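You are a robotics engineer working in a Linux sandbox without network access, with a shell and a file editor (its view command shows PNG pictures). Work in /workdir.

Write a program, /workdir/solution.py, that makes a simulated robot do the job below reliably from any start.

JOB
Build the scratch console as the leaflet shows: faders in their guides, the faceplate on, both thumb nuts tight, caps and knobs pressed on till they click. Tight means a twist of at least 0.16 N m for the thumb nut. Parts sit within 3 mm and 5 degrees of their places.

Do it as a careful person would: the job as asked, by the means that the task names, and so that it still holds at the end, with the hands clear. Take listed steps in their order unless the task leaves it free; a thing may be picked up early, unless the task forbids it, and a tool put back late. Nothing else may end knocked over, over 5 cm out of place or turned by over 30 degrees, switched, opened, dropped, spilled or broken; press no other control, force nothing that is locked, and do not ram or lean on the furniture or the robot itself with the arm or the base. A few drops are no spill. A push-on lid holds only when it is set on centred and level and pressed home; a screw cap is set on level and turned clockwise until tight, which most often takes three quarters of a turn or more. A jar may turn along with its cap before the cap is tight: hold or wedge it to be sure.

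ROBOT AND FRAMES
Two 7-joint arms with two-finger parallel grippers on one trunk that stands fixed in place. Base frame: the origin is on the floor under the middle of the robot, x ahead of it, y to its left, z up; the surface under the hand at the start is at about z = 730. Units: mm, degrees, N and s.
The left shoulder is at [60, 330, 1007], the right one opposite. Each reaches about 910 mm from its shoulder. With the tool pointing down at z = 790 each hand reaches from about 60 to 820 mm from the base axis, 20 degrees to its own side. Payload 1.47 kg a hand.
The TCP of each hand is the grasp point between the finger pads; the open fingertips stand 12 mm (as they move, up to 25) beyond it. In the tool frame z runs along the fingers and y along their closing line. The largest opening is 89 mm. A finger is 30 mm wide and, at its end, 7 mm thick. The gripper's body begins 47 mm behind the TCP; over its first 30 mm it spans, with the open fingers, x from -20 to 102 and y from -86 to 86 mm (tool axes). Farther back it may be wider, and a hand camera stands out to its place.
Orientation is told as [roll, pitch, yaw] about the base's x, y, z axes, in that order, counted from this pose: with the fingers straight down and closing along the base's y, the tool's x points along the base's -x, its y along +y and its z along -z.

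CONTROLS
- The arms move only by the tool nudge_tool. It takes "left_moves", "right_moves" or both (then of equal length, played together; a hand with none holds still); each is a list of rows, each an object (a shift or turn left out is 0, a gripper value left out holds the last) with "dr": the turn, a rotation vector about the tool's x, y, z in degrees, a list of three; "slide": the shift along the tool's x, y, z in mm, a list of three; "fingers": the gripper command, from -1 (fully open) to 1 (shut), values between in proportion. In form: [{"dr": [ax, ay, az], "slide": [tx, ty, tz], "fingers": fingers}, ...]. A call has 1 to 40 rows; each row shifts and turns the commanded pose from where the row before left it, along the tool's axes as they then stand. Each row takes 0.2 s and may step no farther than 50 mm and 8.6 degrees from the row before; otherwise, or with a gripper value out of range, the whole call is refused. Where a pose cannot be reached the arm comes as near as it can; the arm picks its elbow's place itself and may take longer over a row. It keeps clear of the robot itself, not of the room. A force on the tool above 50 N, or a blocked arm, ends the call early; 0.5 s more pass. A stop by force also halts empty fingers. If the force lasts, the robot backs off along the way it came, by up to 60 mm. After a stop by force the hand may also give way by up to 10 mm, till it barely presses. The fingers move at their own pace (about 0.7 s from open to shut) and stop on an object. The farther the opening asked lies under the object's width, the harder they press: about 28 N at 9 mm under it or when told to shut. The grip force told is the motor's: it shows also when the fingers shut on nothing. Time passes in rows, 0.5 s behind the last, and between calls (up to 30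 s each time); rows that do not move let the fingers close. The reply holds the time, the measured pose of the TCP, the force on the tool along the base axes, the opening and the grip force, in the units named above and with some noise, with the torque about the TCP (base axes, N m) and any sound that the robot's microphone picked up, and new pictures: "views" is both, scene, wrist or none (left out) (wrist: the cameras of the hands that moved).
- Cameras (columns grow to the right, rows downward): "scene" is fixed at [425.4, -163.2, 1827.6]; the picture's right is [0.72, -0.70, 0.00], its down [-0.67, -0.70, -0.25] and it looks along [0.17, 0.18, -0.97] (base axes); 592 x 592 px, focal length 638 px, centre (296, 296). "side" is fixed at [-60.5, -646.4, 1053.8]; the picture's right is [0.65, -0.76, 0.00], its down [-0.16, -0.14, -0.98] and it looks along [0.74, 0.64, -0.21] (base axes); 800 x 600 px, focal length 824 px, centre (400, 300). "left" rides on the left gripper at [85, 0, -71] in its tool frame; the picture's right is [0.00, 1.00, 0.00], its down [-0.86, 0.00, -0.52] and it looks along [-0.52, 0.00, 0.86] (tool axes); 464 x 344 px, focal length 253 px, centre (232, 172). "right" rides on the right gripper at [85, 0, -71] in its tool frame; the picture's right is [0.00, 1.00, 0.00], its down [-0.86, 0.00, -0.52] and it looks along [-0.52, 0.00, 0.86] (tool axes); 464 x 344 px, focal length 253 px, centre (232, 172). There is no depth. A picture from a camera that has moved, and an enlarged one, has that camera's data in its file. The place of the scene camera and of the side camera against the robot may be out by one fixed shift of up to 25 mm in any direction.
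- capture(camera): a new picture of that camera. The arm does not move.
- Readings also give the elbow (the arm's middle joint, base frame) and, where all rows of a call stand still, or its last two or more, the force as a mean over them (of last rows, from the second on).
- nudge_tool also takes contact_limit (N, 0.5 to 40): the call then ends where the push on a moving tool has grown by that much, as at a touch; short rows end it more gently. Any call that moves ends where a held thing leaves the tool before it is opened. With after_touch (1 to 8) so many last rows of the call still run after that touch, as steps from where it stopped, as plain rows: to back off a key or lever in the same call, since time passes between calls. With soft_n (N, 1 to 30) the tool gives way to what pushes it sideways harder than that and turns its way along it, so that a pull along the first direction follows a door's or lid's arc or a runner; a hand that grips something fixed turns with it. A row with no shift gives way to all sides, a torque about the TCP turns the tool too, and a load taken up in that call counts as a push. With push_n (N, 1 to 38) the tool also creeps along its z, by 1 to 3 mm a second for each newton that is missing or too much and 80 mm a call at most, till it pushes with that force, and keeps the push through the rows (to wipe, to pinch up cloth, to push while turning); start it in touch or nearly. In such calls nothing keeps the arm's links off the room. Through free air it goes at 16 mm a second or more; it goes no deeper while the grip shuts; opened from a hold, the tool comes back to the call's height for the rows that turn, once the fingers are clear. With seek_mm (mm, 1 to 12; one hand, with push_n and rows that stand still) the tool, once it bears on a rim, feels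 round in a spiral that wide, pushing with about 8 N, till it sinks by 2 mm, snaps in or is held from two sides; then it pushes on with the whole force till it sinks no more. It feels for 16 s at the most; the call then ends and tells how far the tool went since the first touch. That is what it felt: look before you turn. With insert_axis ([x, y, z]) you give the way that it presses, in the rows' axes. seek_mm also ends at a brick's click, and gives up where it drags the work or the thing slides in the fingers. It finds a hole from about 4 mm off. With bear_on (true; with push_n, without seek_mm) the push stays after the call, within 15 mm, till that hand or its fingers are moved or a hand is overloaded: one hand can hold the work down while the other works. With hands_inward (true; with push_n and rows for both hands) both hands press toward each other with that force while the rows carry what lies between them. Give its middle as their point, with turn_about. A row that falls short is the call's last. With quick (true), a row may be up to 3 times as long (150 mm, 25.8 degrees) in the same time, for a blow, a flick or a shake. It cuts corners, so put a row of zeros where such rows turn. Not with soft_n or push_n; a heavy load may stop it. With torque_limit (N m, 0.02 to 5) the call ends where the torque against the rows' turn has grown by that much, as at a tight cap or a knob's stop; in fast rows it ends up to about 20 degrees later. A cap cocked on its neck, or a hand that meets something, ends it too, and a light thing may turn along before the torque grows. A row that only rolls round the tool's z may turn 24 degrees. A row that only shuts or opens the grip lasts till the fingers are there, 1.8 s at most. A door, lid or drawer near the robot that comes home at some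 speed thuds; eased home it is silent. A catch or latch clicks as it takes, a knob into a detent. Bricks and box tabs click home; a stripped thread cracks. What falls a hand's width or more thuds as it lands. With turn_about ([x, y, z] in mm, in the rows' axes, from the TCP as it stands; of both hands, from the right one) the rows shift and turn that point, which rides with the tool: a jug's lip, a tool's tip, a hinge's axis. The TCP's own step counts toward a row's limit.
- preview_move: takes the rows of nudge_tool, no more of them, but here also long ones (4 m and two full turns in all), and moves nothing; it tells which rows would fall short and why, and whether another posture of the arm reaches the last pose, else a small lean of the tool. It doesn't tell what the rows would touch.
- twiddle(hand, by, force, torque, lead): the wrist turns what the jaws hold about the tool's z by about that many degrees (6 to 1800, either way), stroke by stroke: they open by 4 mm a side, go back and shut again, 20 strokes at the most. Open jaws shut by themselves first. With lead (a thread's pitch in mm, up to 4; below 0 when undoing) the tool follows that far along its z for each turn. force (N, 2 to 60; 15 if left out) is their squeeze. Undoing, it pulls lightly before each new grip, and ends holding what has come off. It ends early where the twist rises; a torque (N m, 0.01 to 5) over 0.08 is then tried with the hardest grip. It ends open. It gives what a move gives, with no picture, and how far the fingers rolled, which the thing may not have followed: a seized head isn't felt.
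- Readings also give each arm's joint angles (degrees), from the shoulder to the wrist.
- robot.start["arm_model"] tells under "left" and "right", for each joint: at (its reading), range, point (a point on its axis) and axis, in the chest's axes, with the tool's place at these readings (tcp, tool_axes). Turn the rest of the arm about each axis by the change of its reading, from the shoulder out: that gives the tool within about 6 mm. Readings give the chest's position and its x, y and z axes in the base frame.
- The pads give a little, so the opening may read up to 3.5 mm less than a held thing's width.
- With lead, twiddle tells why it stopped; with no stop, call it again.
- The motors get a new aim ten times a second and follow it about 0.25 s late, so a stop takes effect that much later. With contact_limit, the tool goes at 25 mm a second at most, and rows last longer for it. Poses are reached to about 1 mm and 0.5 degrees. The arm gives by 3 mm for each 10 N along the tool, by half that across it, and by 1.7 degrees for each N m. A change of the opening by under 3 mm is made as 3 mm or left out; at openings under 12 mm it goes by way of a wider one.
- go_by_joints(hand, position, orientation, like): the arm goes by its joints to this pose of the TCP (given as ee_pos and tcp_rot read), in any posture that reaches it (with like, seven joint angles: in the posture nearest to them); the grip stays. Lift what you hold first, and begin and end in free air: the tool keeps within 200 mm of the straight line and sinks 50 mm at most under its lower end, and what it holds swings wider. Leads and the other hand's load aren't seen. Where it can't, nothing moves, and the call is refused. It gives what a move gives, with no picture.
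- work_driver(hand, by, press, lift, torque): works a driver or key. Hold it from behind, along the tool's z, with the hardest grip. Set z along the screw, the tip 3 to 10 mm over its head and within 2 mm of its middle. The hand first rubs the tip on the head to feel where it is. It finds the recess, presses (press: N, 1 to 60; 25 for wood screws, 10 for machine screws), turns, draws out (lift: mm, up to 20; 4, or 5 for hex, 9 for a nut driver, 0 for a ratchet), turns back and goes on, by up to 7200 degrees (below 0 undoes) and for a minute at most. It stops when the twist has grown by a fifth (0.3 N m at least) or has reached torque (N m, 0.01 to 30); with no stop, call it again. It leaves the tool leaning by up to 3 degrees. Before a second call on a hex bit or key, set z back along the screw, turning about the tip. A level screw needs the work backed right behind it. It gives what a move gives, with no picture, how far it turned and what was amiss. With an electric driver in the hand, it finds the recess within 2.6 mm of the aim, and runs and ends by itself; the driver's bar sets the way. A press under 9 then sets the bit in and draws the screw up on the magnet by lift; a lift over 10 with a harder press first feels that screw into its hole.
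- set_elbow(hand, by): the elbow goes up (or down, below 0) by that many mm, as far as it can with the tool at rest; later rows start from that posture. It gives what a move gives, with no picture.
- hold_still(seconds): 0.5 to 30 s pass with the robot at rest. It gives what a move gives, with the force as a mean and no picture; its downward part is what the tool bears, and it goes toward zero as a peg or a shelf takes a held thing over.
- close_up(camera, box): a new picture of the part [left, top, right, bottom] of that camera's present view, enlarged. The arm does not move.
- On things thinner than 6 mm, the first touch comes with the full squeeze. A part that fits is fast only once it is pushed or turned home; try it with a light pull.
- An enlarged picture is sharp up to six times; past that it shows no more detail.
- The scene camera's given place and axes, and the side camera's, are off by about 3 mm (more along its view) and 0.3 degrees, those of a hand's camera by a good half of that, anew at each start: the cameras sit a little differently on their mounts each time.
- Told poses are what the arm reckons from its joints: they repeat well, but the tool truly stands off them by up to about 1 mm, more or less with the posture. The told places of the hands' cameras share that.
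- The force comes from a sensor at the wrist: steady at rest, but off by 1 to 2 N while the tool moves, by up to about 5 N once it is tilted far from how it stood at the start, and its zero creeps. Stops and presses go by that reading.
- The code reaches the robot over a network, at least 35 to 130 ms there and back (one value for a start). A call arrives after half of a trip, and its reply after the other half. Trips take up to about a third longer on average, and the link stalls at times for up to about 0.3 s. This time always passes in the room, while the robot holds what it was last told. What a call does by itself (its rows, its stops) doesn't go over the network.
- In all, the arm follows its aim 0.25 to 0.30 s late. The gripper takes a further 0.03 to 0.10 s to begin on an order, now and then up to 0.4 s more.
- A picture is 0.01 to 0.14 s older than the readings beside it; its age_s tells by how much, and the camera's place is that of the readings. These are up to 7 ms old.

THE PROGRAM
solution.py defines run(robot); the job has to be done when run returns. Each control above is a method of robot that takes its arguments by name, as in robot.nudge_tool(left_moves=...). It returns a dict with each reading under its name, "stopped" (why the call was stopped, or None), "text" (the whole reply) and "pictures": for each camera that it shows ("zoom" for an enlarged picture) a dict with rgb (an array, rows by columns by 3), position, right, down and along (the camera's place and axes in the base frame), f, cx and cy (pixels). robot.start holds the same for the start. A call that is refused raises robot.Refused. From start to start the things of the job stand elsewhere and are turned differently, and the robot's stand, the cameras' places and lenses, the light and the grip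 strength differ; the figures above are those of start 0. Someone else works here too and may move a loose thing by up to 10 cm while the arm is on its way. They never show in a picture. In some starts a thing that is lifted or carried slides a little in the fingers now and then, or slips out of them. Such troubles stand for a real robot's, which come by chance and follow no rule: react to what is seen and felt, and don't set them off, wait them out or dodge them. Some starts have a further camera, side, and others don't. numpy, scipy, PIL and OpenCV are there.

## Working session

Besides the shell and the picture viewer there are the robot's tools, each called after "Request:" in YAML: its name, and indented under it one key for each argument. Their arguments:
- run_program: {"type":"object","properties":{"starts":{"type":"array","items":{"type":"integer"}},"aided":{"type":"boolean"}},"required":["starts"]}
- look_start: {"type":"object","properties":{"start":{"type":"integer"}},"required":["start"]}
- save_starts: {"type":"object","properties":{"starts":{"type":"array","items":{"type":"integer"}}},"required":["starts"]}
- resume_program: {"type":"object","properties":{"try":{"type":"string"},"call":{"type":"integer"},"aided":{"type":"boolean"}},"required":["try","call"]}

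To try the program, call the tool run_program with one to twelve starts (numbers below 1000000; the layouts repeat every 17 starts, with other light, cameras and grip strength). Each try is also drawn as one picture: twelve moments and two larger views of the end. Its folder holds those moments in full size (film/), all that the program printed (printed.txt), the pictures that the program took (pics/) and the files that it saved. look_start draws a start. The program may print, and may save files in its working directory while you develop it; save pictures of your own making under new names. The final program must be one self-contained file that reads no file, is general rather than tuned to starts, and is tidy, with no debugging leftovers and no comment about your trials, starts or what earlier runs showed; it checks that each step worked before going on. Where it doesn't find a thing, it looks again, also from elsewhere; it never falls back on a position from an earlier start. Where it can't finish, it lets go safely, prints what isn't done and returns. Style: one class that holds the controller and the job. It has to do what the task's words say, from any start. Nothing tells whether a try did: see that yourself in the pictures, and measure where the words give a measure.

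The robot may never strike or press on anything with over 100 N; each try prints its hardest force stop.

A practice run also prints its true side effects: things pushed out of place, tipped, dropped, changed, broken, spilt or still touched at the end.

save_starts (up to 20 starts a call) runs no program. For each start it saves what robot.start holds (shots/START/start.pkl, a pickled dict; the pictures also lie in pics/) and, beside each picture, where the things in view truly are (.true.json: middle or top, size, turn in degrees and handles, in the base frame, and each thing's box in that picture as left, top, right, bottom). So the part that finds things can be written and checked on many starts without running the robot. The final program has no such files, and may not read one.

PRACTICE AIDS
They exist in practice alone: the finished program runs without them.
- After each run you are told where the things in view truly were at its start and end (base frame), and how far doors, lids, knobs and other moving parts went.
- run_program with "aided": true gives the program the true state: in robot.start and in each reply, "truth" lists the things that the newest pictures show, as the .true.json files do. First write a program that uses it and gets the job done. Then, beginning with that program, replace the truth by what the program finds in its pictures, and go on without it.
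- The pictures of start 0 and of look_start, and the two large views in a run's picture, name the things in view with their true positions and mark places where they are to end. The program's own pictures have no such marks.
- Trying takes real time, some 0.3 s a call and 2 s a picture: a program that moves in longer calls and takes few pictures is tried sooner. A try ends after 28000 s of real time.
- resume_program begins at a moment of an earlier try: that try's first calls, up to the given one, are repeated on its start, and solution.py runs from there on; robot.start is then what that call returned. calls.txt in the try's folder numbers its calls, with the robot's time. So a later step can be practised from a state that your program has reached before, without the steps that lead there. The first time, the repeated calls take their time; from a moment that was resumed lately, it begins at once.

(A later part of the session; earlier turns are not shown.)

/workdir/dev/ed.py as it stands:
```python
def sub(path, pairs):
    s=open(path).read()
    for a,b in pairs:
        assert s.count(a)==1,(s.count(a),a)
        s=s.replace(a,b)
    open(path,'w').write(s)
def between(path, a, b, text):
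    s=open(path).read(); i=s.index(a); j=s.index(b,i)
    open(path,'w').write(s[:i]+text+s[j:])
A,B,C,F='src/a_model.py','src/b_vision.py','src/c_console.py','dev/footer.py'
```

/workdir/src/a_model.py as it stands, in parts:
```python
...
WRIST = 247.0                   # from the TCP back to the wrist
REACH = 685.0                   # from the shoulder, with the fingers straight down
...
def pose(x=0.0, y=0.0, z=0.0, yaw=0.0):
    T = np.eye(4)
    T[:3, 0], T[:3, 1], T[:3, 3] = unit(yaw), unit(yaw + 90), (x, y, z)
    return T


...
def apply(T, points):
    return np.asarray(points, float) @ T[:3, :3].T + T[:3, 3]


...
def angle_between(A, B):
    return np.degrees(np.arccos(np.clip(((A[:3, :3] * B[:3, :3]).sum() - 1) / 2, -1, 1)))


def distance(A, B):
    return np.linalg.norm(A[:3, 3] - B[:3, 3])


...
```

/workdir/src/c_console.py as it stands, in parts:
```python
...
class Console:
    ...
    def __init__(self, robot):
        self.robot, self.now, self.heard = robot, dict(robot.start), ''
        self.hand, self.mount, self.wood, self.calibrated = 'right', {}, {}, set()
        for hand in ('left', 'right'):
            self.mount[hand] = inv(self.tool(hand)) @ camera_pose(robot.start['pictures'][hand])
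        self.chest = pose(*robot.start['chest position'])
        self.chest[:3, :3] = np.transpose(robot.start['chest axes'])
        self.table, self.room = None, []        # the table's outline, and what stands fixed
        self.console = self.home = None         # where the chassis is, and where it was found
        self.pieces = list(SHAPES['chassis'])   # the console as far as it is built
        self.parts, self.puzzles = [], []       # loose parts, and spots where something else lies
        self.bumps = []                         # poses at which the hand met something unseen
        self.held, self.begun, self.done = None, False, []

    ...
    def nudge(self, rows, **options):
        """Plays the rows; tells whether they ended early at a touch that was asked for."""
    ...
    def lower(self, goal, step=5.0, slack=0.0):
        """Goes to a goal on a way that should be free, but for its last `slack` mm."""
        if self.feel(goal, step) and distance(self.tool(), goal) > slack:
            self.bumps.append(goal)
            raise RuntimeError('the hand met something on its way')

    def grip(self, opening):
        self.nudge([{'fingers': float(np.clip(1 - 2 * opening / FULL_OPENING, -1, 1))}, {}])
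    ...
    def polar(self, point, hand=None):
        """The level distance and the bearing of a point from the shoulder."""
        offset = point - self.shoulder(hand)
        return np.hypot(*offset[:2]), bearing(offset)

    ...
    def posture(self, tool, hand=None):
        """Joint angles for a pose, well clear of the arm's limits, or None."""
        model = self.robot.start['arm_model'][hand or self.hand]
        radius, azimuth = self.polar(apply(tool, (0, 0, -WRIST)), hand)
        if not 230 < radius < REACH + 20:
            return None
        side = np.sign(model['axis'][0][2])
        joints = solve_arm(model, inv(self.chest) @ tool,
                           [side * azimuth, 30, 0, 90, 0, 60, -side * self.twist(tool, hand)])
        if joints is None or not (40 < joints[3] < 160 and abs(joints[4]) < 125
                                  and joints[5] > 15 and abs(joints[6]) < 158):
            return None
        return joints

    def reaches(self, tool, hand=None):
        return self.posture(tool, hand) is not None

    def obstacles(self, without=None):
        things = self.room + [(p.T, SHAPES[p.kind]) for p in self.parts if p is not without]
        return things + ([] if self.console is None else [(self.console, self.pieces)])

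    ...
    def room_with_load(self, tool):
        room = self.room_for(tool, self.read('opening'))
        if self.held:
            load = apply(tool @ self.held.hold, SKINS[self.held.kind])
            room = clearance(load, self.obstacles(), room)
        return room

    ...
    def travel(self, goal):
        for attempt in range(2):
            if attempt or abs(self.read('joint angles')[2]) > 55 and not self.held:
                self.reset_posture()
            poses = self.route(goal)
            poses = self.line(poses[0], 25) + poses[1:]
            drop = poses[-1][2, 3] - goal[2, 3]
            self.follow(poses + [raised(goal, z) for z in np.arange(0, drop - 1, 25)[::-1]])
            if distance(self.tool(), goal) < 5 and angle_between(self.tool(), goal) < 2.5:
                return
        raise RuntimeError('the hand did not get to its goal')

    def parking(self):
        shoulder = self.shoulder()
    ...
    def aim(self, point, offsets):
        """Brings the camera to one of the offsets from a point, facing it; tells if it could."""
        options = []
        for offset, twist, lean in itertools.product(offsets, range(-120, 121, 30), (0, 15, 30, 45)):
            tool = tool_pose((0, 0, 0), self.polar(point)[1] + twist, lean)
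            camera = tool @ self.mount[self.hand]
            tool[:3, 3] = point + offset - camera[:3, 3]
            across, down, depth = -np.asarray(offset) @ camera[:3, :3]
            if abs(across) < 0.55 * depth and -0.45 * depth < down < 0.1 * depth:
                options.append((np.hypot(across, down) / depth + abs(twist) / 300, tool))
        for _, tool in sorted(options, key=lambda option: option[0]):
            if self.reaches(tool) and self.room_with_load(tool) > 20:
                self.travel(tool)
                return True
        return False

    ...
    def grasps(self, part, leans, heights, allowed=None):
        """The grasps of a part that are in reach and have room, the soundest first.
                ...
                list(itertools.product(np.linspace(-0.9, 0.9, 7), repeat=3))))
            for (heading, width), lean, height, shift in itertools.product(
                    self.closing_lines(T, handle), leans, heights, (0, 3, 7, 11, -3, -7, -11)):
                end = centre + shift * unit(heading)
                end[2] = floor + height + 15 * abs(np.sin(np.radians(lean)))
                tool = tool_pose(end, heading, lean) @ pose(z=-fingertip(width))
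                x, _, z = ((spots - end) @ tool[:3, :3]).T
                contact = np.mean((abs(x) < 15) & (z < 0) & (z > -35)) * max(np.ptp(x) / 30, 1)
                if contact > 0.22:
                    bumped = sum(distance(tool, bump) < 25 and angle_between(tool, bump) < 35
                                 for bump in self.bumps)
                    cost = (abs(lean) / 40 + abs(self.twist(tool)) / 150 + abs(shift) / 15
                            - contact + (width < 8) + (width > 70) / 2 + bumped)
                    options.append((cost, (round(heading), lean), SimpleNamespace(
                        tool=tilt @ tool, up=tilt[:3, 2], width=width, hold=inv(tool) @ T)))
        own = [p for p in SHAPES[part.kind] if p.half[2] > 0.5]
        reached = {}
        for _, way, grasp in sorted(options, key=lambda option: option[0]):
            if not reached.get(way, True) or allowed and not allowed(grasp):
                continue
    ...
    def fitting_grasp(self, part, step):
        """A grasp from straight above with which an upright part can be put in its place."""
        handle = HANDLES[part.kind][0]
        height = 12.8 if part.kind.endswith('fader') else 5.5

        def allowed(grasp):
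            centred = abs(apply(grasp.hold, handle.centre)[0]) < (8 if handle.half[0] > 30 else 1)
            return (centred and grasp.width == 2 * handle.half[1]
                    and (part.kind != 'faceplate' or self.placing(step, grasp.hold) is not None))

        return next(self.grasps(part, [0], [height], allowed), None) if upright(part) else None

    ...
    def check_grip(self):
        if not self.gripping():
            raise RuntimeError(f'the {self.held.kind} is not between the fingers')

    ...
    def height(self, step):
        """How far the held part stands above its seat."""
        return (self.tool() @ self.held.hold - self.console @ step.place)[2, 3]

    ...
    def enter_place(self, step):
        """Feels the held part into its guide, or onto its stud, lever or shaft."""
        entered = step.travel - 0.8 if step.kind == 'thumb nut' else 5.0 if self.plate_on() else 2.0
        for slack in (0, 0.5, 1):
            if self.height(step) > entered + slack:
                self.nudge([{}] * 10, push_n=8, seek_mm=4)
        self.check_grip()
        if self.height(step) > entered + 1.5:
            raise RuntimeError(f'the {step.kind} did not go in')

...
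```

Request:
run_program:
  starts: [20,22,23,24,25,27]
  aided: true

```text
start 20: the program ran to its end; ended at 1004 s after 388 calls; force stops 0; side effects: none; picture: runs/016_start20/film.png
truly, at the start (base frame, mm): channel fader middle [718.0, -178.0, 751.0], turned -17.0 degrees; channel fader middle [624.0, -210.0, 751.0], turned -163.0 degrees; crossfader middle [771.0, -281.0, 751.0], turned 94.0 degrees; faceplate middle [534.0, 310.0, 740.0], turned 54.0 degrees; channel fader cap middle [530.0, -279.0, 736.0], turned -127.0 degrees; channel fader cap middle [532.0, -179.0, 736.0], turned -137.0 degrees; crossfader cap middle [425.0, -34.0, 736.0], turned -138.0 degrees; thumb nut middle [337.0, -142.0, 739.0], turned 31.0 degrees; thumb nut middle [589.0, -330.0, 739.0], turned -18.0 degrees; filter knob middle [421.0, -224.0, 740.0], turned -6.0 degrees; master knob middle [823.0, -355.0, 740.0], turned -150.0 degrees; filter knob middle [838.0, -58.0, 740.0], turned 56.0 degrees; console chassis middle [630.0, 0.0, 773.0], turned -90.0 degrees
truly, at the end (base frame, mm): channel fader middle [544.0, -57.0, 794.0], turned -91.0 degrees; channel fader middle [546.0, 53.0, 794.0], turned -91.0 degrees; crossfader middle [469.0, 0.0, 794.0], turned 179.0 degrees; faceplate middle [553.0, -2.0, 806.0], turned -91.0 degrees; channel fader cap middle [546.0, 53.0, 812.0], turned -91.0 degrees; channel fader cap middle [544.0, -57.0, 812.0], turned 89.0 degrees; crossfader cap middle [330.0, 101.0, 736.0], turned -122.0 degrees; thumb nut middle [656.0, -84.0, 807.0], turned -2.0 degrees; thumb nut middle [449.0, 80.0, 807.0], turned 1.0 degrees; filter knob middle [421.0, -224.0, 740.0], turned -6.0 degrees; master knob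 middle [823.0, -355.0, 740.0], turned -150.0 degrees; filter knob middle [838.0, -58.0, 740.0], turned 56.0 degrees
!! t938 travel: the hand did not get to its goal
!! t950 travel: the hand did not get to its goal
!! t961 travel: the hand did not get to its goal
!! t974 travel: the hand did not get to its goal
!! t984 travel: the hand did not get to its goal
!! t997 travel: the hand did not get to its goal
Stopped: the hand did not get to its goal. Not fitted: crossfader cap, filter knob, master knob, filter knob
calls 388 views 99 clock 1004 cpu 54 real 1085 MB 148

start 22: the program ran to its end; ended at 1310 s after 534 calls; force stops 0; side effects: none; picture: runs/016_start22/film.png
truly, at the start (base frame, mm): channel fader middle [727.0, -283.0, 751.0], turned -71.0 degrees; channel fader middle [610.0, -296.0, 751.0], turned -85.0 degrees; crossfader middle [477.0, -227.0, 751.0], turned 22.0 degrees; faceplate middle [638.0, 292.0, 740.0], turned 171.0 degrees; channel fader cap middle [486.0, 79.0, 736.0], turned 75.0 degrees; channel fader cap middle [737.0, -149.0, 736.0], turned -43.0 degrees; crossfader cap middle [569.0, -240.0, 736.0], turned 167.0 degrees; thumb nut middle [547.0, -346.0, 739.0], turned -116.0 degrees; thumb nut middle [491.0, -531.0, 739.0], turned -35.0 degrees; filter knob middle [568.0, -509.0, 740.0], turned -66.0 degrees; master knob middle [414.0, -222.0, 740.0], turned -131.0 degrees; filter knob middle [614.0, -386.0, 740.0], turned -139.0 degrees; console chassis middle [580.0, -50.0, 773.0], turned -90.0 degrees
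truly, at the end (base frame, mm): channel fader middle [572.0, -105.0, 794.0], turned -90.0 degrees; channel fader middle [572.0, 5.0, 794.0], turned -90.0 degrees; crossfader middle [495.0, -50.0, 794.0], turned 180.0 degrees; faceplate middle [580.0, -50.0, 806.0], turned -90.0 degrees; channel fader cap middle [572.0, 5.0, 812.0], turned 90.0 degrees; channel fader cap middle [572.0, -105.0, 812.0], turned -90.0 degrees; crossfader cap middle [495.0, -50.0, 812.0], turned 180.0 degrees; thumb nut middle [475.0, 30.0, 807.0], turned -95.0 degrees; thumb nut middle [685.0, -130.0, 807.0], turned -17.0 degrees; filter knob middle [658.0, -2.0, 811.0], turned -20.0 degrees; master knob middle [658.0, -50.0, 811.0], turned -117.0 degrees; filter knob middle [658.0, -98.0, 811.0], turned -154.0 degrees
!! t163 enter_place: the channel fader is not between the fingers
!! t1063 travel: stopped in row 9 (right hand): the held thing left the tool; the commanded pose is now the
The console is built.
calls 534 views 155 clock 1310 cpu 79 real 1472 MB 178

start 23: the program ran to its end; ended at 1203 s after 517 calls; force stops 0; side effects: none; picture: runs/016_start23/film.png
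truly, at the start (base frame, mm): channel fader middle [676.0, -455.0, 751.0], turned 74.0 degrees; channel fader middle [725.0, -328.0, 751.0], turned 45.0 degrees; crossfader middle [715.0, -527.0, 751.0], turned 69.0 degrees; faceplate middle [635.0, 250.0, 740.0], turned 19.0 degrees; channel fader cap middle [557.0, -215.0, 736.0], turned -65.0 degrees; channel fader cap middle [391.0, -300.0, 736.0], turned -173.0 degrees; crossfader cap middle [470.0, -417.0, 736.0], turned -170.0 degrees; thumb nut middle [578.0, -367.0, 739.0], turned 84.0 degrees; thumb nut middle [570.0, -322.0, 739.0], turned 161.0 degrees; filter knob middle [558.0, -266.0, 740.0], turned -160.0 degrees; master knob middle [338.0, -178.0, 740.0], turned 49.0 degrees; filter knob middle [504.0, -491.0, 740.0], turned -128.0 degrees; console chassis middle [630.0, -50.0, 773.0], turned -90.0 degrees
truly, at the end (base frame, mm): channel fader middle [619.0, 4.0, 794.0], turned 90.0 degrees; channel fader middle [619.0, -105.0, 794.0], turned 90.0 degrees; crossfader middle [543.0, -50.0, 794.0], turned -180.0 degrees; faceplate middle [627.0, -50.0, 806.0], turned -90.0 degrees; channel fader cap middle [619.0, -105.0, 812.0], turned -89.0 degrees; channel fader cap middle [619.0, 4.0, 812.0], turned -90.0 degrees; crossfader cap middle [543.0, -50.0, 812.0], turned 1.0 degrees; thumb nut middle [522.0, 29.0, 807.0], turned 105.0 degrees; thumb nut middle [733.0, -130.0, 807.0], turned -171.0 degrees; filter knob middle [705.0, -98.0, 811.0], turned 171.0 degrees; master knob middle [705.0, -50.0, 811.0], turned 49.0 degrees; filter knob middle [705.0, -2.0, 811.0], turned -81.0 degrees
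The console is built.
calls 517 views 141 clock 1203 cpu 65 real 1291 MB 169

start 24: the program ran to its end; ended at 1126 s after 514 calls; force stops 0; side effects: none; picture: runs/016_start24/film.png
truly, at the start (base frame, mm): channel fader middle [791.0, -77.0, 751.0], turned -102.0 degrees; channel fader middle [670.0, -84.0, 751.0], turned -26.0 degrees; crossfader middle [671.0, -178.0, 751.0], turned 117.0 degrees; faceplate middle [689.0, 437.0, 740.0], turned -128.0 degrees; channel fader cap middle [563.0, -220.0, 736.0], turned -97.0 degrees; channel fader cap middle [558.0, -277.0, 736.0], turned -10.0 degrees; crossfader cap middle [407.0, 51.0, 736.0], turned 110.0 degrees; thumb nut middle [727.0, -246.0, 739.0], turned 2.0 degrees; thumb nut middle [533.0, -64.0, 739.0], turned -72.0 degrees; filter knob middle [759.0, -174.0, 740.0], turned -142.0 degrees; master knob middle [811.0, -198.0, 740.0], turned -150.0 degrees; filter knob middle [594.0, -71.0, 740.0], turned -178.0 degrees; console chassis middle [680.0, 100.0, 773.0], turned -90.0 degrees
truly, at the end (base frame, mm): channel fader middle [669.0, 45.0, 794.0], turned -92.0 degrees; channel fader middle [673.0, 154.0, 794.0], turned -92.0 degrees; crossfader middle [595.0, 102.0, 794.0], turned 178.0 degrees; faceplate middle [679.0, 100.0, 806.0], turned -92.0 degrees; channel fader cap middle [673.0, 154.0, 812.0], turned -92.0 degrees; channel fader cap middle [669.0, 45.0, 812.0], turned -92.0 degrees; crossfader cap middle [595.0, 102.0, 812.0], turned 178.0 degrees; thumb nut middle [577.0, 183.0, 807.0], turned 38.0 degrees; thumb nut middle [781.0, 16.0, 807.0], turned -116.0 degrees; filter knob middle [755.0, 49.0, 811.0], turned -70.0 degrees; master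 knob middle [757.0, 97.0, 811.0], turned -94.0 degrees; filter knob middle [759.0, 145.0, 811.0], turned 180.0 degrees
The console is built.
calls 514 views 117 clock 1126 cpu 54 real 1270 MB 154

start 25: the program ran to its end; ended at 1304 s after 567 calls; force stops 0; side effects: none; picture: runs/016_start25/film.png
truly, at the start (base frame, mm): channel fader middle [724.0, -421.0, 751.0], turned 145.0 degrees; channel fader middle [730.0, -199.0, 751.0], turned -72.0 degrees; crossfader middle [482.0, -548.0, 751.0], turned -90.0 degrees; faceplate middle [580.0, 287.0, 740.0], turned 56.0 degrees; channel fader cap middle [519.0, 89.0, 736.0], turned -54.0 degrees; channel fader cap middle [450.0, -301.0, 736.0], turned -114.0 degrees; crossfader cap middle [520.0, -250.0, 736.0], turned 70.0 degrees; thumb nut middle [286.0, -97.0, 739.0], turned -44.0 degrees; thumb nut middle [394.0, -254.0, 739.0], turned -23.0 degrees; filter knob middle [652.0, -244.0, 740.0], turned 25.0 degrees; master knob middle [402.0, -166.0, 740.0], turned -118.0 degrees; filter knob middle [475.0, -218.0, 740.0], turned 164.0 degrees; console chassis middle [580.0, -50.0, 773.0], turned -90.0 degrees
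truly, at the end (base frame, mm): channel fader middle [572.0, 5.0, 794.0], turned 90.0 degrees; channel fader middle [572.0, -105.0, 794.0], turned -90.0 degrees; crossfader middle [496.0, -51.0, 794.0], turned 0.0 degrees; faceplate middle [581.0, -51.0, 806.0], turned -90.0 degrees; channel fader cap middle [572.0, -105.0, 812.0], turned 90.0 degrees; channel fader cap middle [572.0, 5.0, 812.0], turned -90.0 degrees; crossfader cap middle [496.0, -51.0, 812.0], turned -180.0 degrees; thumb nut middle [685.0, -130.0, 807.0], turned -99.0 degrees; thumb nut middle [475.0, 30.0, 807.0], turned -13.0 degrees; filter knob middle [658.0, -98.0, 811.0], turned 10.0 degrees; master knob middle [658.0, -50.0, 811.0], turned -117.0 degrees; filter knob middle [658.0, -2.0, 811.0], turned 167.0 degrees
!! t391 present: the faceplate slid in the fingers
The console is built.
calls 567 views 170 clock 1304 cpu 83 real 1388 MB 188

start 27: the program ran to its end; ended at 1059 s after 468 calls; force stops 0; side effects: none; picture: runs/016_start27/film.png
truly, at the start (base frame, mm): channel fader middle [688.0, -108.0, 751.0], turned 140.0 degrees; channel fader middle [640.0, -300.0, 751.0], turned 65.0 degrees; crossfader middle [379.0, -322.0, 751.0], turned -172.0 degrees; faceplate middle [484.0, 337.0, 740.0], turned -11.0 degrees; channel fader cap middle [589.0, -136.0, 736.0], turned -128.0 degrees; channel fader cap middle [697.0, -187.0, 736.0], turned 58.0 degrees; crossfader cap middle [487.0, -120.0, 736.0], turned 103.0 degrees; thumb nut middle [638.0, -215.0, 739.0], turned 126.0 degrees; thumb nut middle [554.0, -206.0, 739.0], turned 27.0 degrees; filter knob middle [541.0, -126.0, 740.0], turned -61.0 degrees; master knob middle [422.0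, -207.0, 740.0], turned 44.0 degrees; filter knob middle [558.0, -262.0, 740.0], turned -101.0 degrees; console chassis middle [580.0, 50.0, 773.0], turned -90.0 degrees
truly, at the end (base frame, mm): channel fader middle [567.0, -4.0, 794.0], turned 89.0 degrees; channel fader middle [568.0, 105.0, 794.0], turned 89.0 degrees; crossfader middle [492.0, 51.0, 794.0], turned 0.0 degrees; faceplate middle [577.0, 50.0, 806.0], turned -90.0 degrees; channel fader cap middle [568.0, 105.0, 812.0], turned -90.0 degrees; channel fader cap middle [567.0, -4.0, 812.0], turned -90.0 degrees; crossfader cap middle [492.0, 51.0, 812.0], turned 0.0 degrees; thumb nut middle [472.0, 131.0, 807.0], turned 151.0 degrees; thumb nut middle [680.0, -30.0, 807.0], turned 15.0 degrees; filter knob middle [654.0, 2.0, 811.0], turned -91.0 degrees; master knob middle [654.0, 50.0, 811.0], turned 58.0 degrees; filter knob middle [655.0, 98.0, 811.0], turned -70.0 degrees
The console is built.
calls 468 views 123 clock 1059 cpu 53 real 1201 MB 158
```

```bash
cd /workdir; n=$(grep -n 'fit crossfader cap' runs/016_start20/log.txt | head -1 | cut -d: -f1); tail -n +$n runs/016_start20/log.txt | sed 's/^ *//' | cut -c1-200 | head -70
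```

```text
fit crossfader cap 
fetch crossfader cap 
find -> crossfader cap<337.5 95.6 736.1 x148 t90> 0.99/62 
fitting_grasp -> None 
travel <322.2 106.4 813.6 x148> @<322.7 106.5 812.7 x148> F[ 0.7 -0.4 -0.6] o30.1 t926 [ 37  21  23 119 -13  42 -80]
inspect crossfader cap<337.5 95.6 736.1 x148 t90> 0.99/62 
support (view98) <337.5 95.5 736.0 x148 t90> 1.00 139
recognise view98 [329.4 100.6 730. ] 15 -> crossfader cap<337.5 95.5 736.0 x148 t90> 1.00/69
inspect -> True 
find -> crossfader cap<337.5 95.5 736.0 x148 t90> 0.99/62 
fitting_grasp -> None 
move_aside crossfader cap<337.5 95.5 736.0 x148 t90> 0.99/62 
moving_plan -> (grasp(<311.0 112.0 756.9 x-32 t60> w22 o36),<339.3 56.2 761.2 x-64 t30>) 
pick crossfader cap<337.5 95.5 736.0 x148 t90> 0.99/62 grasp(<311.0 112.0 756.9 x-32 t60> w22 o36) 
grip 36.00 -> None @<322.7 106.5 812.8 x148> F[ 0.7 -0.6 -0.4] o36.0 t928
>> call 353 ['right hand out of reach, approached as far as the arm can: row 21 (row 21: the arm would meet the other arm; s'] @<352.8 244.1 809.2 x14 t44> F[ 0.7 -0.6 -0.8] o36.0 t932
reset_posture 
>> call 354 ['right hand out of reach, approached as far as the arm can: row 1 (row 1: the arm would meet the other arm; sho'] @<352.7 244.1 812.8 x14 t44> F[ 0.5 -0.3 -0.7] o36.0 t933
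swing <278.1 97.7 990.0 x63> @<277.7 97.6 990.5 x63> F[ 0.3 -0.5  0.1] o36.0 t935 [ 68   1  -5 112   0  67   0]
>> call 356 ['right hand out of reach, approached as far as the arm can: row 12 (row 12: the arm would meet the other arm; s'] @<346.1 181.8 862.5 x-3 t42> F[ 0.3 -0.3 -0.9] o36.0 t938
!! travel RuntimeError('the hand did not get to its goal') @<346.1 181.8 862.5 x-3 t42> F[ 0.3 -0.3 -0.9] o36.0 t938 [87.6, 26.0, -17.4, 109.6, -49.1, 45.4, 110.7]
recover 
grip 36.00 -> None @<346.5 181.8 862.7 x-2 t42> F[ 0.6 -0.5 -0.6] o36.0 t939
fit crossfader cap 
fetch crossfader cap 
find -> crossfader cap<337.5 95.5 736.0 x148 t90> 0.99/62 
fitting_grasp -> None 
move_aside crossfader cap<337.5 95.5 736.0 x148 t90> 0.99/62 
moving_plan -> (grasp(<311.0 112.0 756.9 x-32 t60> w22 o36),<339.3 56.2 761.2 x-64 t30>) 
pick crossfader cap<337.5 95.5 736.0 x148 t90> 0.99/62 grasp(<311.0 112.0 756.9 x-32 t60> w22 o36) 
grip 36.00 -> None @<346.5 181.8 862.7 x-2 t42> F[ 0.6 -0.4 -0.8] o36.0 t941
>> call 359 ['right hand out of reach, approached as far as the arm can: row 2 (row 2: the arm would meet the other arm; sho'] @<346.5 181.8 862.7 x-2 t42> F[ 0.6 -0.4 -0.6] o36.0 t942
reset_posture 
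swing <294.5 88.9 990.0 x61> @<294.4 88.6 990.8 x61> F[ 0.8 -0.4 -0.6] o36.0 t946 [ 69   1  -9 112   0  67   0]
>> call 362 ['right hand out of reach, approached as far as the arm can: row 12 (row 12: the arm would meet the other arm; s'] @<351.7 175.5 858.1 x-5 t43> F[ 0.3 -0.4 -0.9] o36.0 t950
!! travel RuntimeError('the hand did not get to its goal') @<351.7 175.5 858.1 x-5 t43> F[ 0.3 -0.4 -0.9] o36.0 t950 [95.0, 28.3, -26.1, 109.7, -45.4, 44.6, 111.3]
recover 
grip 36.00 -> None @<352.5 174.9 857.8 x-5 t43> F[ 0.8 -0.3 -0.8] o36.0 t951
fit crossfader cap 
fetch crossfader cap 
find -> crossfader cap<337.5 95.5 736.0 x148 t90> 0.99/62 
fitting_grasp -> None 
move_aside crossfader cap<337.5 95.5 736.0 x148 t90> 0.99/62 
moving_plan -> (grasp(<311.0 112.0 756.9 x-32 t60> w22 o36),<339.3 56.2 761.2 x-64 t30>) 
pick crossfader cap<337.5 95.5 736.0 x148 t90> 0.99/62 grasp(<311.0 112.0 756.9 x-32 t60> w22 o36) 
grip 36.00 -> None @<352.5 174.9 857.8 x-5 t43> F[ 0.7 -0.6 -0.8] o36.0 t952
>> call 365 ['right hand out of reach, approached as far as the arm can: row 2 (row 2: the arm would meet the other arm; sho'] @<352.5 174.9 857.8 x-5 t43> F[ 0.8 -0.4 -0.7] o36.0 t953
reset_posture 
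swing <300.7 85.4 990.0 x60> @<300.5 85.3 989.9 x60> F[ 1.  -0.4 -0.4] o36.0 t958 [ 66   1  -6 112   0  67   0]
>> call 368 ['right hand out of reach, approached as far as the arm can: row 13 (row 13: the arm would meet the other arm; s'] @<353.1 172.8 857.2 x-7 t44> F[ 0.4 -0.6 -0.5] o36.0 t961
!! travel RuntimeError('the hand did not get to its goal') @<353.1 172.8 857.2 x-7 t44> F[ 0.4 -0.6 -0.5] o36.0 t961 [90.8, 27.9, -21.0, 109.0, -48.3, 47.4, 114.7]
recover 
grip 36.00 -> None @<353.2 172.7 857.1 x-7 t44> F[ 0.6 -0.5 -0.5] o36.0 t962
fit crossfader cap 
fetch crossfader cap 
find -> crossfader cap<337.5 95.5 736.0 x148 t90> 0.99/62 
fitting_grasp -> None 
move_aside crossfader cap<337.5 95.5 736.0 x148 t90> 0.99/62 
moving_plan -> (grasp(<311.0 112.0 756.9 x-32 t60> w22 o36),<339.3 56.2 761.2 x-64 t30>) 
pick crossfader cap<337.5 95.5 736.0 x148 t90> 0.99/62 grasp(<311.0 112.0 756.9 x-32 t60> w22 o36) 
grip 36.00 -> None @<353.2 172.7 857.1 x-7 t44> F[ 0.6 -0.5 -0.8] o36.0 t964
>> call 371 ['right hand out of reach, approached as far as the arm can: row 2 (row 2: the arm would meet the other arm; sho'] @<353.2 172.7 857.1 x-7 t44> F[ 0.6 -0.5 -0.7] o36.0 t964
reset_posture 
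swing <301.9 84.7 990.0 x60> @<301.9 84.6 990.6 x60> F[ 0.7 -0.4  0. ] o36.0 t970 [ 52   1   7 112   0  67   0]
>> call 374 ['right hand out of reach, approached as far as the arm can: row 13 (row 13: the arm would meet the other arm; s'] @<353.4 171.3 854.3 x-7 t44> F[ 0.4 -0.4 -1.1] o36.0 t974
!! travel RuntimeError('the hand did not get to its goal') @<353.4 171.3 854.3 x-7 t44> F[ 0.4 -0.4 -1.1] o36.0 t974 [83.7, 27.2, -12.8, 108.6, -52.1, 49.8, 116.6]
recover 
grip 36.00 -> None @<353.4 171.4 854.5 x-7 t44> F[ 0.7 -0.4 -0.6] o36.0 t975
fit crossfader cap 
fetch crossfader cap 
```

```bash
cd /workdir; grep -B14 -A42 '!! enter_place' runs/016_start22/log.txt | sed 's/^ *//' | cut -c1-190
```

```text
support (view28) <580.2 -50.7 730.9 x-0> 0.91 1547
fit_console -> True 
check_hold -> True 
support (view29) <573.8 3.9 846.8 x-0> 0.92 299
feel <572.3 4.5 832.5 x-0> 5.00 -> False @<572.5 4.8 832.2 x-0> F[ 0.8  1.  -0.2] o24.0 t118
feel <572.3 4.5 825.5 x-0> 3 -> False @<572.6 5.0 825.7 x-0> F[0.3 0.8 0.1] o24.0 t120
feel <572.3 4.5 810.4 x-0> 1.50 3 -> True @<572.9 4.7 820.9 x-0> F[0.6 1.4 1.5] o2.4 t122
enter_place channel fader 
height -> 9.49 
>> call 62 ['the right tool went since the first touch: [-0.3, 1.7, 0.3]'] @<572.7 6.4 820.9 x-1> F[  4.4 -11.   10.6] o2.4 t140
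height -> 9.51 
>> call 63 ['the right tool went since the first touch: [1.0, -0.9, -0.1]', 'stopped in row 10 (right hand): it sank and bears again, or is held from two sides; the commanded pose is now '] 
height -> 9.50 
>> call 64 ['the right tool went since the first touch: [-1.1, -0.9, 0.0]'] @<572.3 4.6 821.0 x-0> F[4.4 3.9 4.4] o2.4 t163
!! enter_place RuntimeError('the channel fader is not between the fingers') @<572.3 4.6 821.0 x-0> F[4.4 3.9 4.4] o2.4 t163 [49.5, 38.3, -20.3, 90.2, 14.4, 54.4, 25.0]
recover 
grip 10.40 -> None @<572.4 4.7 821.4 x-0> F[0.3 0.8 1.4] o9.9 t164
fit channel fader 
resume channel fader 
grip 36 -> None @<570.4 2.0 854.5 x-0> F[0.5 0.8 0.7] o36.1 t167
sitting channel fader [ 0.   3.7  7.4 11.1] 
support (view30) <572.7 4.0 774.3 x-0> 0.97 375
support (view30) <572.8 4.0 774.4 x-0> 0.97 375
support (view30) <572.2 4.7 781.0 x-1 t2> 0.70 371
support (view30) <573.5 4.5 784.8 x-0> 0.61 397
sitting -> channel fader<572.8 4.0 774.4 x-0> 
fitting_grasp -> None 
resume -> False 
fetch channel fader 
look_down 570.40 2.00 320 
grip 20 -> None @<570.4 1.9 854.5 x-0> F[0.5 0.7 0.7] o20.0 t169
travel <538.9 -20.4 946.8 x33 t30> @<538.2 -20.4 947.4 x33 t30> F[0.8 1.5 0.3] o20.0 t172 [ 53   5 -20 128   3  18  -2]
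look_down -> view31 
look_down 590 80.00 320 
travel <560.5 55.1 946.8 x38 t30> @<560.6 55.6 947.4 x38 t30> F[0.7 1.4 0.7] o20.0 t174 [ 52  16 -14 114   9  22  -7]
look_down -> view32 
look_down 590 -170.00 320 
travel <553.5 -182.7 946.8 x17 t30> @<553.1 -182.7 945.5 x17 t30> F[0.9 1.4 0.6] o20.0 t177 [ 40  -6 -24 140  -5  16   4]
look_down -> view33 
look_down 380 80.00 320 
travel <357.5 48.6 946.8 x52 t30> @<358.6 49.2 946.9 x52 t30> F[0.6 0.9 0.7] o20.0 t180 [ 61 -12 -10 145  -6  16   5]
look_down -> view34 
look_down 790 80.00 320 
travel <757.1 59.7 946.8 x29 t30> @<757.1 61.8 945.4 x29 t30> F[0.3 1.5 0.5] o20.0 t184 [ 37  52 -14  56  15  44  -7]
look_down -> view35 
look_down 380 -170.00 320 
travel <346.9 -150.1 946.8 x-33 t30> @<346.6 -150.4 945.8 x-33 t30> F[0.1 1.3 0.4] o20.0 t188 [ 93 -36 -38 149 -54  75 117]
look_down -> view36 
look_down 790 -170.00 320 
travel <752.6 -179.9 946.8 x12 t30> @<753.0 -180.0 948.3 x12 t30> F[0.8 1.5 0.7] o20.0 t192 [ 34  32 -26  92  24  30 -15]
look_down -> view37 
look_down 590 -420.00 320 
travel <551.7 -415.1 946.8 x-10 t30> @<551.7 -415.2 947.1 x-9 t30> F[0.5 1.7 0.4] o20.0 t196 [ 32 -11 -44 141 -20  18  14]
look_down -> view38 
look_down 380 -420.00 320 
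travel <368.9 -383.0 946.8 x-76 t30> @<369.0 -382.8 945.9 x-76 t30> F[0.5 1.  0.3] o20.0 t199 [ 14 -34  -4 155 -37  62 105]
look_down -> view39 
```

```bash
cd /workdir; grep -B14 -A62 '!! present' runs/016_start25/log.txt | sed 's/^ *//' | cut -c1-190
```

```text
inspect faceplate<578.0 287.6 729.2 x146> 0.96/549 
support (view72) <580.3 285.6 730.2 x146> 0.81 833
recognise view72 [578.  287.6 729.2] 15 -> faceplate<580.3 285.6 730.2 x146> 0.81/258
inspect -> True 
feel <580.3 285.6 768.5 x-34> 5.00 -> False @<580.3 286.0 769.0 x-34> F[-0.1  0.6  0.1] o44.4 t380
feel <580.3 285.6 760.5 x-34> 3 -> False @<580.3 285.5 759.9 x-34> F[-0.2  0.4  0.1] o44.4 t382
grip 0 -> None @<580.3 285.6 760.1 x-34> F[-0.3  0.7  0.2] o30.0 t383
pick -> True 
feel <580.3 285.6 775.1 x-34> 5 11 -> False @<580.3 285.0 774.9 x-34> F[-0.2  0.5 -3.6] o30.0 t385
present faceplate 
placing -> <0.0 0.0 66.0 x0> 
travel <579.7 -50.1 873.7 x180> @<581.9 -49.5 875.1 x-180> F[-0.2  0.5 -3.4] o30.0 t391 [   9   47   42   74  -31   70 -128]
check_hold -> False cpu1.0
support (view73) <583.4 -49.5 838.4 x0> 0.78 586
!! present RuntimeError('the faceplate slid in the fingers') @<581.9 -49.5 875.1 x-180> F[-0.2  0.5 -3.4] o30.0 t391 [8.8, 47.2, 42.0, 74.5, -31.4, 70.0, -127.5]
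recover 
feel <581.9 -49.5 890.1 x-180> 5 11 -> False @<582.3 -49.5 889.4 x-180> F[-0.3  0.4 -3.4] o30.0 t394
check_hold -> True cpu1.0
support (view74) <584.1 -49.6 852.7 x0> 0.76 592
put_down <603.7 323.2 766.7 x-121> 
travel <603.7 323.2 796.7 x-121> @<604.1 322.9 795.9 x-121> F[-0.3  0.6 -3.4] o30.0 t400 [ -27   31   30  110  -22   44 -105]
check_hold -> True 
support (view75) <605.3 324.5 759.3 x59> 0.80 589
feel <603.7 323.2 771.8 x-121> 5 -> False @<604.4 323.4 771.6 x-121> F[-0.2  0.5 -3.2] o30.0 t403
feel <603.7 323.2 766.7 x-121> 2 3 -> True @<604.0 323.2 767.0 x-120> F[-0.1  0.3 -2.9] o30.0 t404
grip 44.00 -> None @<603.9 323.1 767.1 x-120> F[-0.1  0.2  0.2] o43.5 t406
look_down 579.71 -50.08 300 
grip 20 -> None @<604.0 323.4 817.2 x-120> F[-0.1  0.5  0.2] o19.6 t408
travel <549.3 -26.5 925.4 x-36 t30> @<549.2 -26.7 926.1 x-36 t30> F[0.1 0.5 0.3] o19.6 t412 [ 15  13  21 121 -13  17   9]
look_down -> view76 
support (view76) <579.6 -50.3 730.3 x-0> 0.75 2881
fit_console -> True 
fit faceplate 
resume faceplate 
grip 36 -> None @<549.1 -26.7 925.8 x-36 t30> F[0.  0.4 0.2] o35.6 t414
sitting faceplate [ 0.   6.7 13.3 20. ] 
travel <595.7 -29.7 894.9 x-36> @<596.0 -29.6 894.3 x-36> F[-0.2  0.3  0.2] o35.6 t416 [ 21  40  19  74 -13  68   5]
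support (view77) <578.9 -50.6 797.0 x-0 t2> 0.29 758
support (view77) <578.8 -50.6 801.3 x0 t2> 0.26 992
support (view77) <579.5 -49.4 809.4 x-1> 0.16 971
support (view77) <579.9 -50.0 819.2 x0 t2> 0.16 904
travel <531.5 37.2 855.3 x-66 t45> @<531.0 37.7 855.7 x-66 t45> F[0.1 0.7 0.2] o35.6 t419 [-42  38  68 137   6  -3 -60]
support (view78) <578.7 -50.5 794.1 x-0> 0.49 530
support (view78) <579.9 -51.1 801.4 x-0> 0.35 1025
support (view78) <579.9 -50.5 810.5 x-1> 0.28 950
support (view78) <580.5 -50.4 814.6 x-0> 0.24 928
resume -> False 
fetch faceplate 
find -> faceplate<605.1 324.8 730.0 x60> 0.96/549 
placing -> <0.0 0.0 66.0 x0> 
fitting_grasp -> grasp(<605.1 324.8 760.3 x60> w30 o44) 
pick faceplate<605.1 324.8 730.0 x60> 0.96/549 grasp(<605.1 324.8 760.3 x60> w30 o44) 
grip 44.00 -> None @<530.8 37.6 855.6 x-66 t45> F[0.2 0.6 0.3] o43.5 t421
reset_posture 
swing <467.8 76.7 990.0 x-32> @<467.7 77.1 990.2 x-32> F[-0.1  0.3  0.1] o43.5 t425 [ 26   1   6 112   0  67   0]
travel <605.1 324.8 810.3 x60> @<604.7 325.5 810.3 x60> F[-0.1  0.5  0.3] o43.5 t429 [ 16  27 -17 110  11  45  53]
inspect faceplate<605.1 324.8 730.0 x60> 0.96/549 
support (view80) <604.7 324.4 730.1 x60> 0.86 926
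recognise view80 [605.1 324.8 730. ] 15 -> faceplate<604.7 324.3 730.1 x60> 0.86/330
inspect -> True 
feel <604.7 324.4 768.3 x60> 5.00 -> False @<604.8 323.8 768.2 x60> F[-0.1  0.4  0.6] o43.5 t432
feel <604.7 324.4 760.3 x60> 3 -> False @<604.7 323.8 759.9 x60> F[-0.1  0.4  0.3] o43.5 t434
grip 0 -> None @<604.8 324.5 760.1 x60> F[-0.3  0.5  0.4] o30.0 t436
pick -> True 
feel <604.8 324.5 775.1 x60> 5 11 -> False @<605.0 323.7 775.0 x60> F[-0.1  0.2 -3.2] o30.0 t438
present faceplate 
placing -> <0.0 0.0 66.0 x0> 
travel <580.0 -50.3 874.3 x-0> @<579.0 -49.7 875.3 x-0> F[ 0.   0.3 -3.2] o30.0 t443 [36 39  1 77  0 64 36]
check_hold -> True 
support (view81) <578.9 -49.6 845.7 x-0> 0.72 507
feel <579.4 -50.3 855.9 x0> 5.00 -> False @<579.4 -50.7 856.3 x0> F[-0.1  0.4 -3.1] o30.0 t446
feel <579.4 -50.3 848.9 x0> 3 -> False @<579.2 -50.3 848.9 x0> F[ 0.   0.4 -3.2] o30.0 t447
feel <579.4 -50.3 824.9 x0> 1.50 3 -> True @<579.4 -50.3 826.2 x0> F[-1.5  0.5 -1.5] o30.0 t452
enter_place faceplate 
height -> 0.32 
height -> 0.32 
height -> 0.32 
```

```bash
cd /workdir; grep -A150 '!! enter_place' runs/016_start22/log.txt | tail -108 | grep -vE 'look_down|support|travel' | sed 's/^ *//' | cut -c1-190
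```

```text
grip 20 -> None @<751.4 -415.1 947.3 x-7 t30> F[0.7 1.4 0.6] o20.0 t204
study channel fader (view41,view42,view43,view44) array (43.20,54.30,66.00) 
locate view44 <490.3 -59.6 785.0 x-0 t90> 0.75/48
locate view44 <492.8 -61.3 796.1 x-1 t90> 0.53/12
locate view44 <507.9 -65.6 796.2 x89> 0.59/23
locate view41 <480.3 -50.2 784.9 x178 t90> 0.43/-5
locate view41 <548.8 -95.2 784.2 x178> 0.37/-44
locate view41 <548.9 -89.5 796.2 x0> 0.44/-21
locate view41 <552.1 3.5 773.2 x180> 0.54/11
locate view41 <552.8 6.0 784.3 x0> 0.54/13
locate view41 <505.9 -35.8 807.5 x179 t90> 0.49/-2
locate view42 <574.6 -114.5 784.8 x90 t90> 0.80/65
locate view42 <572.6 -92.8 795.9 x-90 t90> 0.73/33
locate view42 <570.2 -111.4 807.9 x89 t90> 0.63/42
locate view42 <573.0 4.6 773.3 x-1> 0.77/70
locate view42 <573.6 1.3 784.1 x180> 0.88/100
locate view42 <571.2 -1.8 795.7 x180> 0.68/60
locate view42 <573.0 4.6 773.3 x-1> 0.77/70
locate view42 <573.6 1.3 784.1 x-0> 0.88/99
locate view42 <571.2 -1.8 795.7 x180> 0.68/60
locate view44 <656.2 -127.2 784.9 x-94 t90> 0.26/-27
locate view44 <689.5 -111.0 784.4 x90> 0.45/-19
locate view44 <684.9 -88.2 796.0 x90> 0.46/-15
locate view43 <681.4 -100.9 784.9 x-4 t90> 0.24/-16
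locate view43 <704.3 -102.1 796.3 x179 t90> 0.54/12
locate view43 <681.3 -96.3 807.7 x-1 t90> 0.44/-17
locate view42 <694.2 -10.5 773.3 x90> 0.52/5
locate view42 <727.9 -28.3 796.0 x179 t90> 0.54/5
locate view42 <682.0 -0.1 796.0 x90> 0.55/22
tilted (view41,view42,view43,view44) <572.9 4.1 774.1 x179> 0.85/366
tilted (view41,view42,view43,view44) <572.9 4.1 774.1 x-1> 0.85/366
tilted (view41,view42,view43,view44) <572.9 4.1 774.1 x-1> 0.85/367
find -> channel fader<572.9 -6.2 788.0 x89 t84> cpu10.6
fitting_grasp -> None 
inspect channel fader<572.9 -6.2 788.0 x89 t84> 
recognise view46 [573.    4.7 776.3] 15 -> channel fader<572.8 5.2 776.0 x179> 0.88/119
inspect -> False 
find -> channel fader<572.8 5.2 776.0 x179> 
fitting_grasp -> grasp(<572.8 5.2 813.9 x-1> w23 o37) 
pick channel fader<572.8 5.2 776.0 x179> grasp(<572.8 5.2 813.9 x-1> w23 o37) 
grip 37.40 -> None @<580.6 14.5 879.7 x93> F[0.4 1.1 0.8] o36.7 t238
inspect channel fader<572.8 5.2 776.0 x179> 
recognise view48 [572.8   5.2 776. ] 15 -> channel fader<573.4 3.7 774.8 x180> 0.94/164
inspect -> True 
feel <573.4 3.7 820.6 x-0> 5.00 -> False @<574.2 3.8 821.0 x-1> F[0.7 0.9 0.8] o36.7 t245
feel <573.4 3.7 812.6 x-0> 3 -> False @<573.1 4.3 812.9 x-0> F[0.8 1.  0.9] o36.7 t247
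grip 0 -> None @<573.1 4.3 813.0 x-0> F[1. 1. 1.] o24.0 t249
pick -> True 
feel <573.1 4.3 828.0 x-0> 5 11 -> False @<573.1 3.9 827.7 x-0> F[0.8 1.3 0.3] o24.0 t250
present channel fader 
placing -> <-8.0 55.0 43.2 x180> 
fit_console -> True 
check_hold -> True 
feel <573.5 4.2 833.6 x-0> 5.00 -> False @<572.9 4.5 832.9 x-0> F[0.6 1.2 0.4] o24.0 t256
feel <573.5 4.2 826.6 x-0> 3 -> False @<573.4 4.6 826.7 x-0> F[1.2 0.8 0.3] o24.0 t257
feel <573.5 4.2 811.5 x-0> 1.50 3 -> True @<573.5 4.7 813.2 x-0> F[0.7 1.  1. ] o24.0 t260
enter_place channel fader 
height -> 0.66 
height -> 0.66 
height -> 0.66 
height -> 0.66 
>> call 116 [] @<573.6 4.7 813.1 x-0> F[0.  0.3 3.6] o24.0 t262
>> call 117 [] @<573.9 4.8 812.9 x-0> F[-1.  -0.5  6.6] o24.0 t263
>> call 118 [] @<573.9 4.7 813.0 x-0> F[0.7 1.  0.9] o24.0 t264
grip 31.40 -> None @<573.9 4.7 812.9 x-0> F[0.5 1.  0.6] o31.2 t266
sitting channel fader (0) 
sitting -> channel fader<573.6 4.4 774.3 x-0> 
fit channel fader 
fetch channel fader 
find -> channel fader<728.7 -288.1 730.0 x18> 0.95/182 
fitting_grasp -> grasp(<728.7 -288.1 767.8 x18> w23 o37) 
pick channel fader<728.7 -288.1 730.0 x18> 0.95/182 grasp(<728.7 -288.1 767.8 x18> w23 o37) 
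grip 37.40 -> None @<574.1 4.4 858.3 x-0> F[0.8 1.3 0.3] o37.2 t269
inspect channel fader<728.7 -288.1 730.0 x18> 0.95/182 
recognise view53 [ 755.4 -335.9  730. ] 31 -> None
recognise view54 [ 728.7 -288.1  730. ] 15 -> channel fader<727.7 -285.3 730.9 x19> 0.94/184
inspect -> True cpu2.8
feel <727.7 -285.3 776.8 x19> 5.00 -> False @<727.8 -284.9 776.7 x18> F[0.5 1.2 0.4] o36.7 t278
feel <727.7 -285.3 768.8 x19> 3 -> False @<727.8 -285.1 768.7 x18> F[0.8 1.1 0.9] o36.7 t280
grip 0 -> None @<727.8 -285.1 768.9 x18> F[1.  0.9 1.1] o24.0 t282
pick -> True cpu2.8
feel <727.8 -285.1 783.9 x18> 5 11 -> False @<727.9 -285.6 783.8 x18> F[1.  0.9 0.2] o24.0 t283
present channel fader 
placing -> <-8.0 -55.0 43.2 x0> 
fit_console -> True 
check_hold -> True 
feel <573.1 -105.9 833.1 x-0> 5.00 -> False @<572.4 -106.3 833.0 x0> F[0.4 1.2 0.7] o24.0 t291
feel <573.1 -105.9 826.1 x-0> 3 -> False @<573.6 -105.7 826.4 x-0> F[1.1 0.9 0.4] o24.0 t292
```

```bash
cd /workdir; python3 - <<'E'
import sys; sys.path.insert(0,'dev')
from ed import *
sub(C,[("""        radius, azimuth = self.polar(apply(tool, (0, 0, -WRIST)), hand)
        if not 230 < radius < REACH + 20:
            return None
""","""        wrist = apply(tool, (0, 0, -WRIST))
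        radius, azimuth = self.polar(wrist, hand)
        if (not 230 < radius < REACH + 20 or wrist[0] < 190 and abs(wrist[1]) < 330
                or self.polar(wrist * (1, -1, 1), hand)[0] < 280):
            return None
"""),
("""    def obstacles(self, without=None):
""","""    def bumped(self, tool):
        \"\"\"How often the hand has failed to get to about this pose.\"\"\"
        return sum(distance(tool, bump) < 60 and angle_between(tool, bump) < 35
                   for bump in self.bumps)

    def obstacles(self, without=None):
"""),
("""                return
        raise RuntimeError('the hand did not get to its goal')
""","""                return
        self.bumps.append(goal)
        raise RuntimeError('the hand did not get to its goal')
"""),
("""            if self.reaches(tool) and self.room_with_load(tool) > 20:
""","""            if not self.bumped(tool) and self.reaches(tool) and self.room_with_load(tool) > 20:
"""),
("""                if contact > 0.22:
                    bumped = sum(distance(tool, bump) < 25 and angle_between(tool, bump) < 35
                                 for bump in self.bumps)
                    cost =""","""                if contact > 0.22 and (bumped := self.bumped(tool)) < 2:
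                    cost ="""),
("""        self.bumps = []                         # poses at which the hand met something unseen
""","""        self.bumps = []                         # poses that the hand was kept from reaching
"""),
("""        height = 12.8 if part.kind.endswith('fader') else 5.5
""","""        heights = (12.8, 15.0) if part.kind.endswith('fader') else (5.5,)
"""),
("self.grasps(part, [0], [height], allowed), None) if upright","self.grasps(part, [0], heights, allowed), None) if upright"),
("""        for slack in (0, 0.5, 1):
            if self.height(step) > entered + slack:
                self.nudge([{}] * 10, push_n=8, seek_mm=4)
        self.check_grip()
""","""        for slack in (0, 0.5, 1):
            self.check_grip()
            if self.height(step) > entered + slack:
                self.nudge([{}] * 10, push_n=8, seek_mm=4)
        self.check_grip()
""")])
E
cat dev/plan.py
```

```text
"""offline planner coverage: plan.py kind n [console_x console_y done]"""
import sys, pickle, time
exec(open('src/a_model.py').read()+open('src/b_vision.py').read()+open('src/c_console.py').read())
np.set_printoptions(suppress=True,precision=1,linewidth=170)
def make(cx=560,cy=0,done=4):
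    robot=SimpleNamespace(start=pickle.load(open('shots/0/start.pkl','rb')))
    c=Console(robot); c.console=pose(cx,cy,TABLE); c.done=STEPS[:done]
    for s in c.done: c.pieces+=s.pieces
    c.table=np.array([(225,-540),(1050,-540),(1050,800),(225,800)],np.float32)
    c.room=[(pose(z=TABLE),[piece('block',0,0,3000,3000,-100,GRAZE-MARGIN),piece('block',0,-790,3000,100,0,1000),piece('block',1250,0,100,3000,0,1000)]),
            (pose(900,0,TABLE)@turn(y=17),[piece('block',60,0,63,215,-10,275)])]
    return c
def solve(c,part,step):
    trace=[]
    for _ in range(6):
        c.hand=hands_for(part.kind)[0]; part.sure=True
        if c.fitting_grasp(part,step): return trace,True
        for c.hand in hands_for(part.kind):
            plan=c.moving_plan(part)
            if plan: break
        if not plan: return trace,False
        g,goal=plan; part.T=goal@g.hold; part.T=levelling(part.kind,part.T,middle(part))@part.T; part.T=raised(part.T,TABLE-underside(part))
        trace.append(c.hand[0]+'%.0f'%part.T[2,2])
    return trace,False
if __name__=='__main__':
    rng=np.random.default_rng(int(time.time())); c=make(*map(int,sys.argv[3:])); kind=sys.argv[1]; step=next(s for s in STEPS if s.kind==kind)
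    n=0; t0=time.time(); import collections; cnt=collections.Counter()
    while n<int(sys.argv[2]):
        k=rng.integers(len(RESTS[kind])); x,y=rng.uniform(240,880),rng.uniform(-530,350)
        on=abs(x-c.console[0,3])<115 and abs(y-c.console[1,3])<90
        z=TABLE+(DECK if c.plate_on() else rng.choice([BOARD,GUIDE]))*on
        part=SimpleNamespace(kind=kind,T=pose(x,y,z,rng.uniform(0,360))@RESTS[kind][k][0])
        if clearance(apply(part.T,SKINS[kind]),c.obstacles()[1:])<-0.01: continue
        n+=1; c.parts=[part]; tr,ok=solve(c,part,step); cnt[len(tr) if ok else 'fail']+=1
        if not ok or len(tr)>3: print('FAIL' if not ok else 'long',k,round(x),round(y),round(z-TABLE),tr)
    print(kind,cnt,'%.1fs each'%((time.time()-t0)/n))
```

```bash
cd /workdir; (timeout 550 python3 dev/plan.py 'channel cap' 120 > tmp/p1.txt &  timeout 550 python3 dev/plan.py 'thumb nut' 100 > tmp/p2.txt; wait); cat tmp/p1.txt tmp/p2.txt
```

```text
FAIL 0 563 -113 0 []
long 1 787 320 0 ['l-1', 'r-1', 'r0', 'r1']
FAIL 2 725 -15 0 []
long 1 764 157 0 ['l-1', 'r-1', 'r0', 'r1']
long 1 739 181 0 ['l-1', 'r-1', 'r-0', 'r1']
long 1 867 21 0 ['l-1', 'r-1', 'r-0', 'r1']
FAIL 2 562 -30 68 []
channel cap Counter({2: 46, 1: 28, 0: 20, 3: 19, 4: 4, 'fail': 3}) 0.3s each
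FAIL 0 867 21 0 []
thumb nut Counter({2: 37, 1: 24, 0: 21, 3: 17, 'fail': 1}) 0.5s each
```

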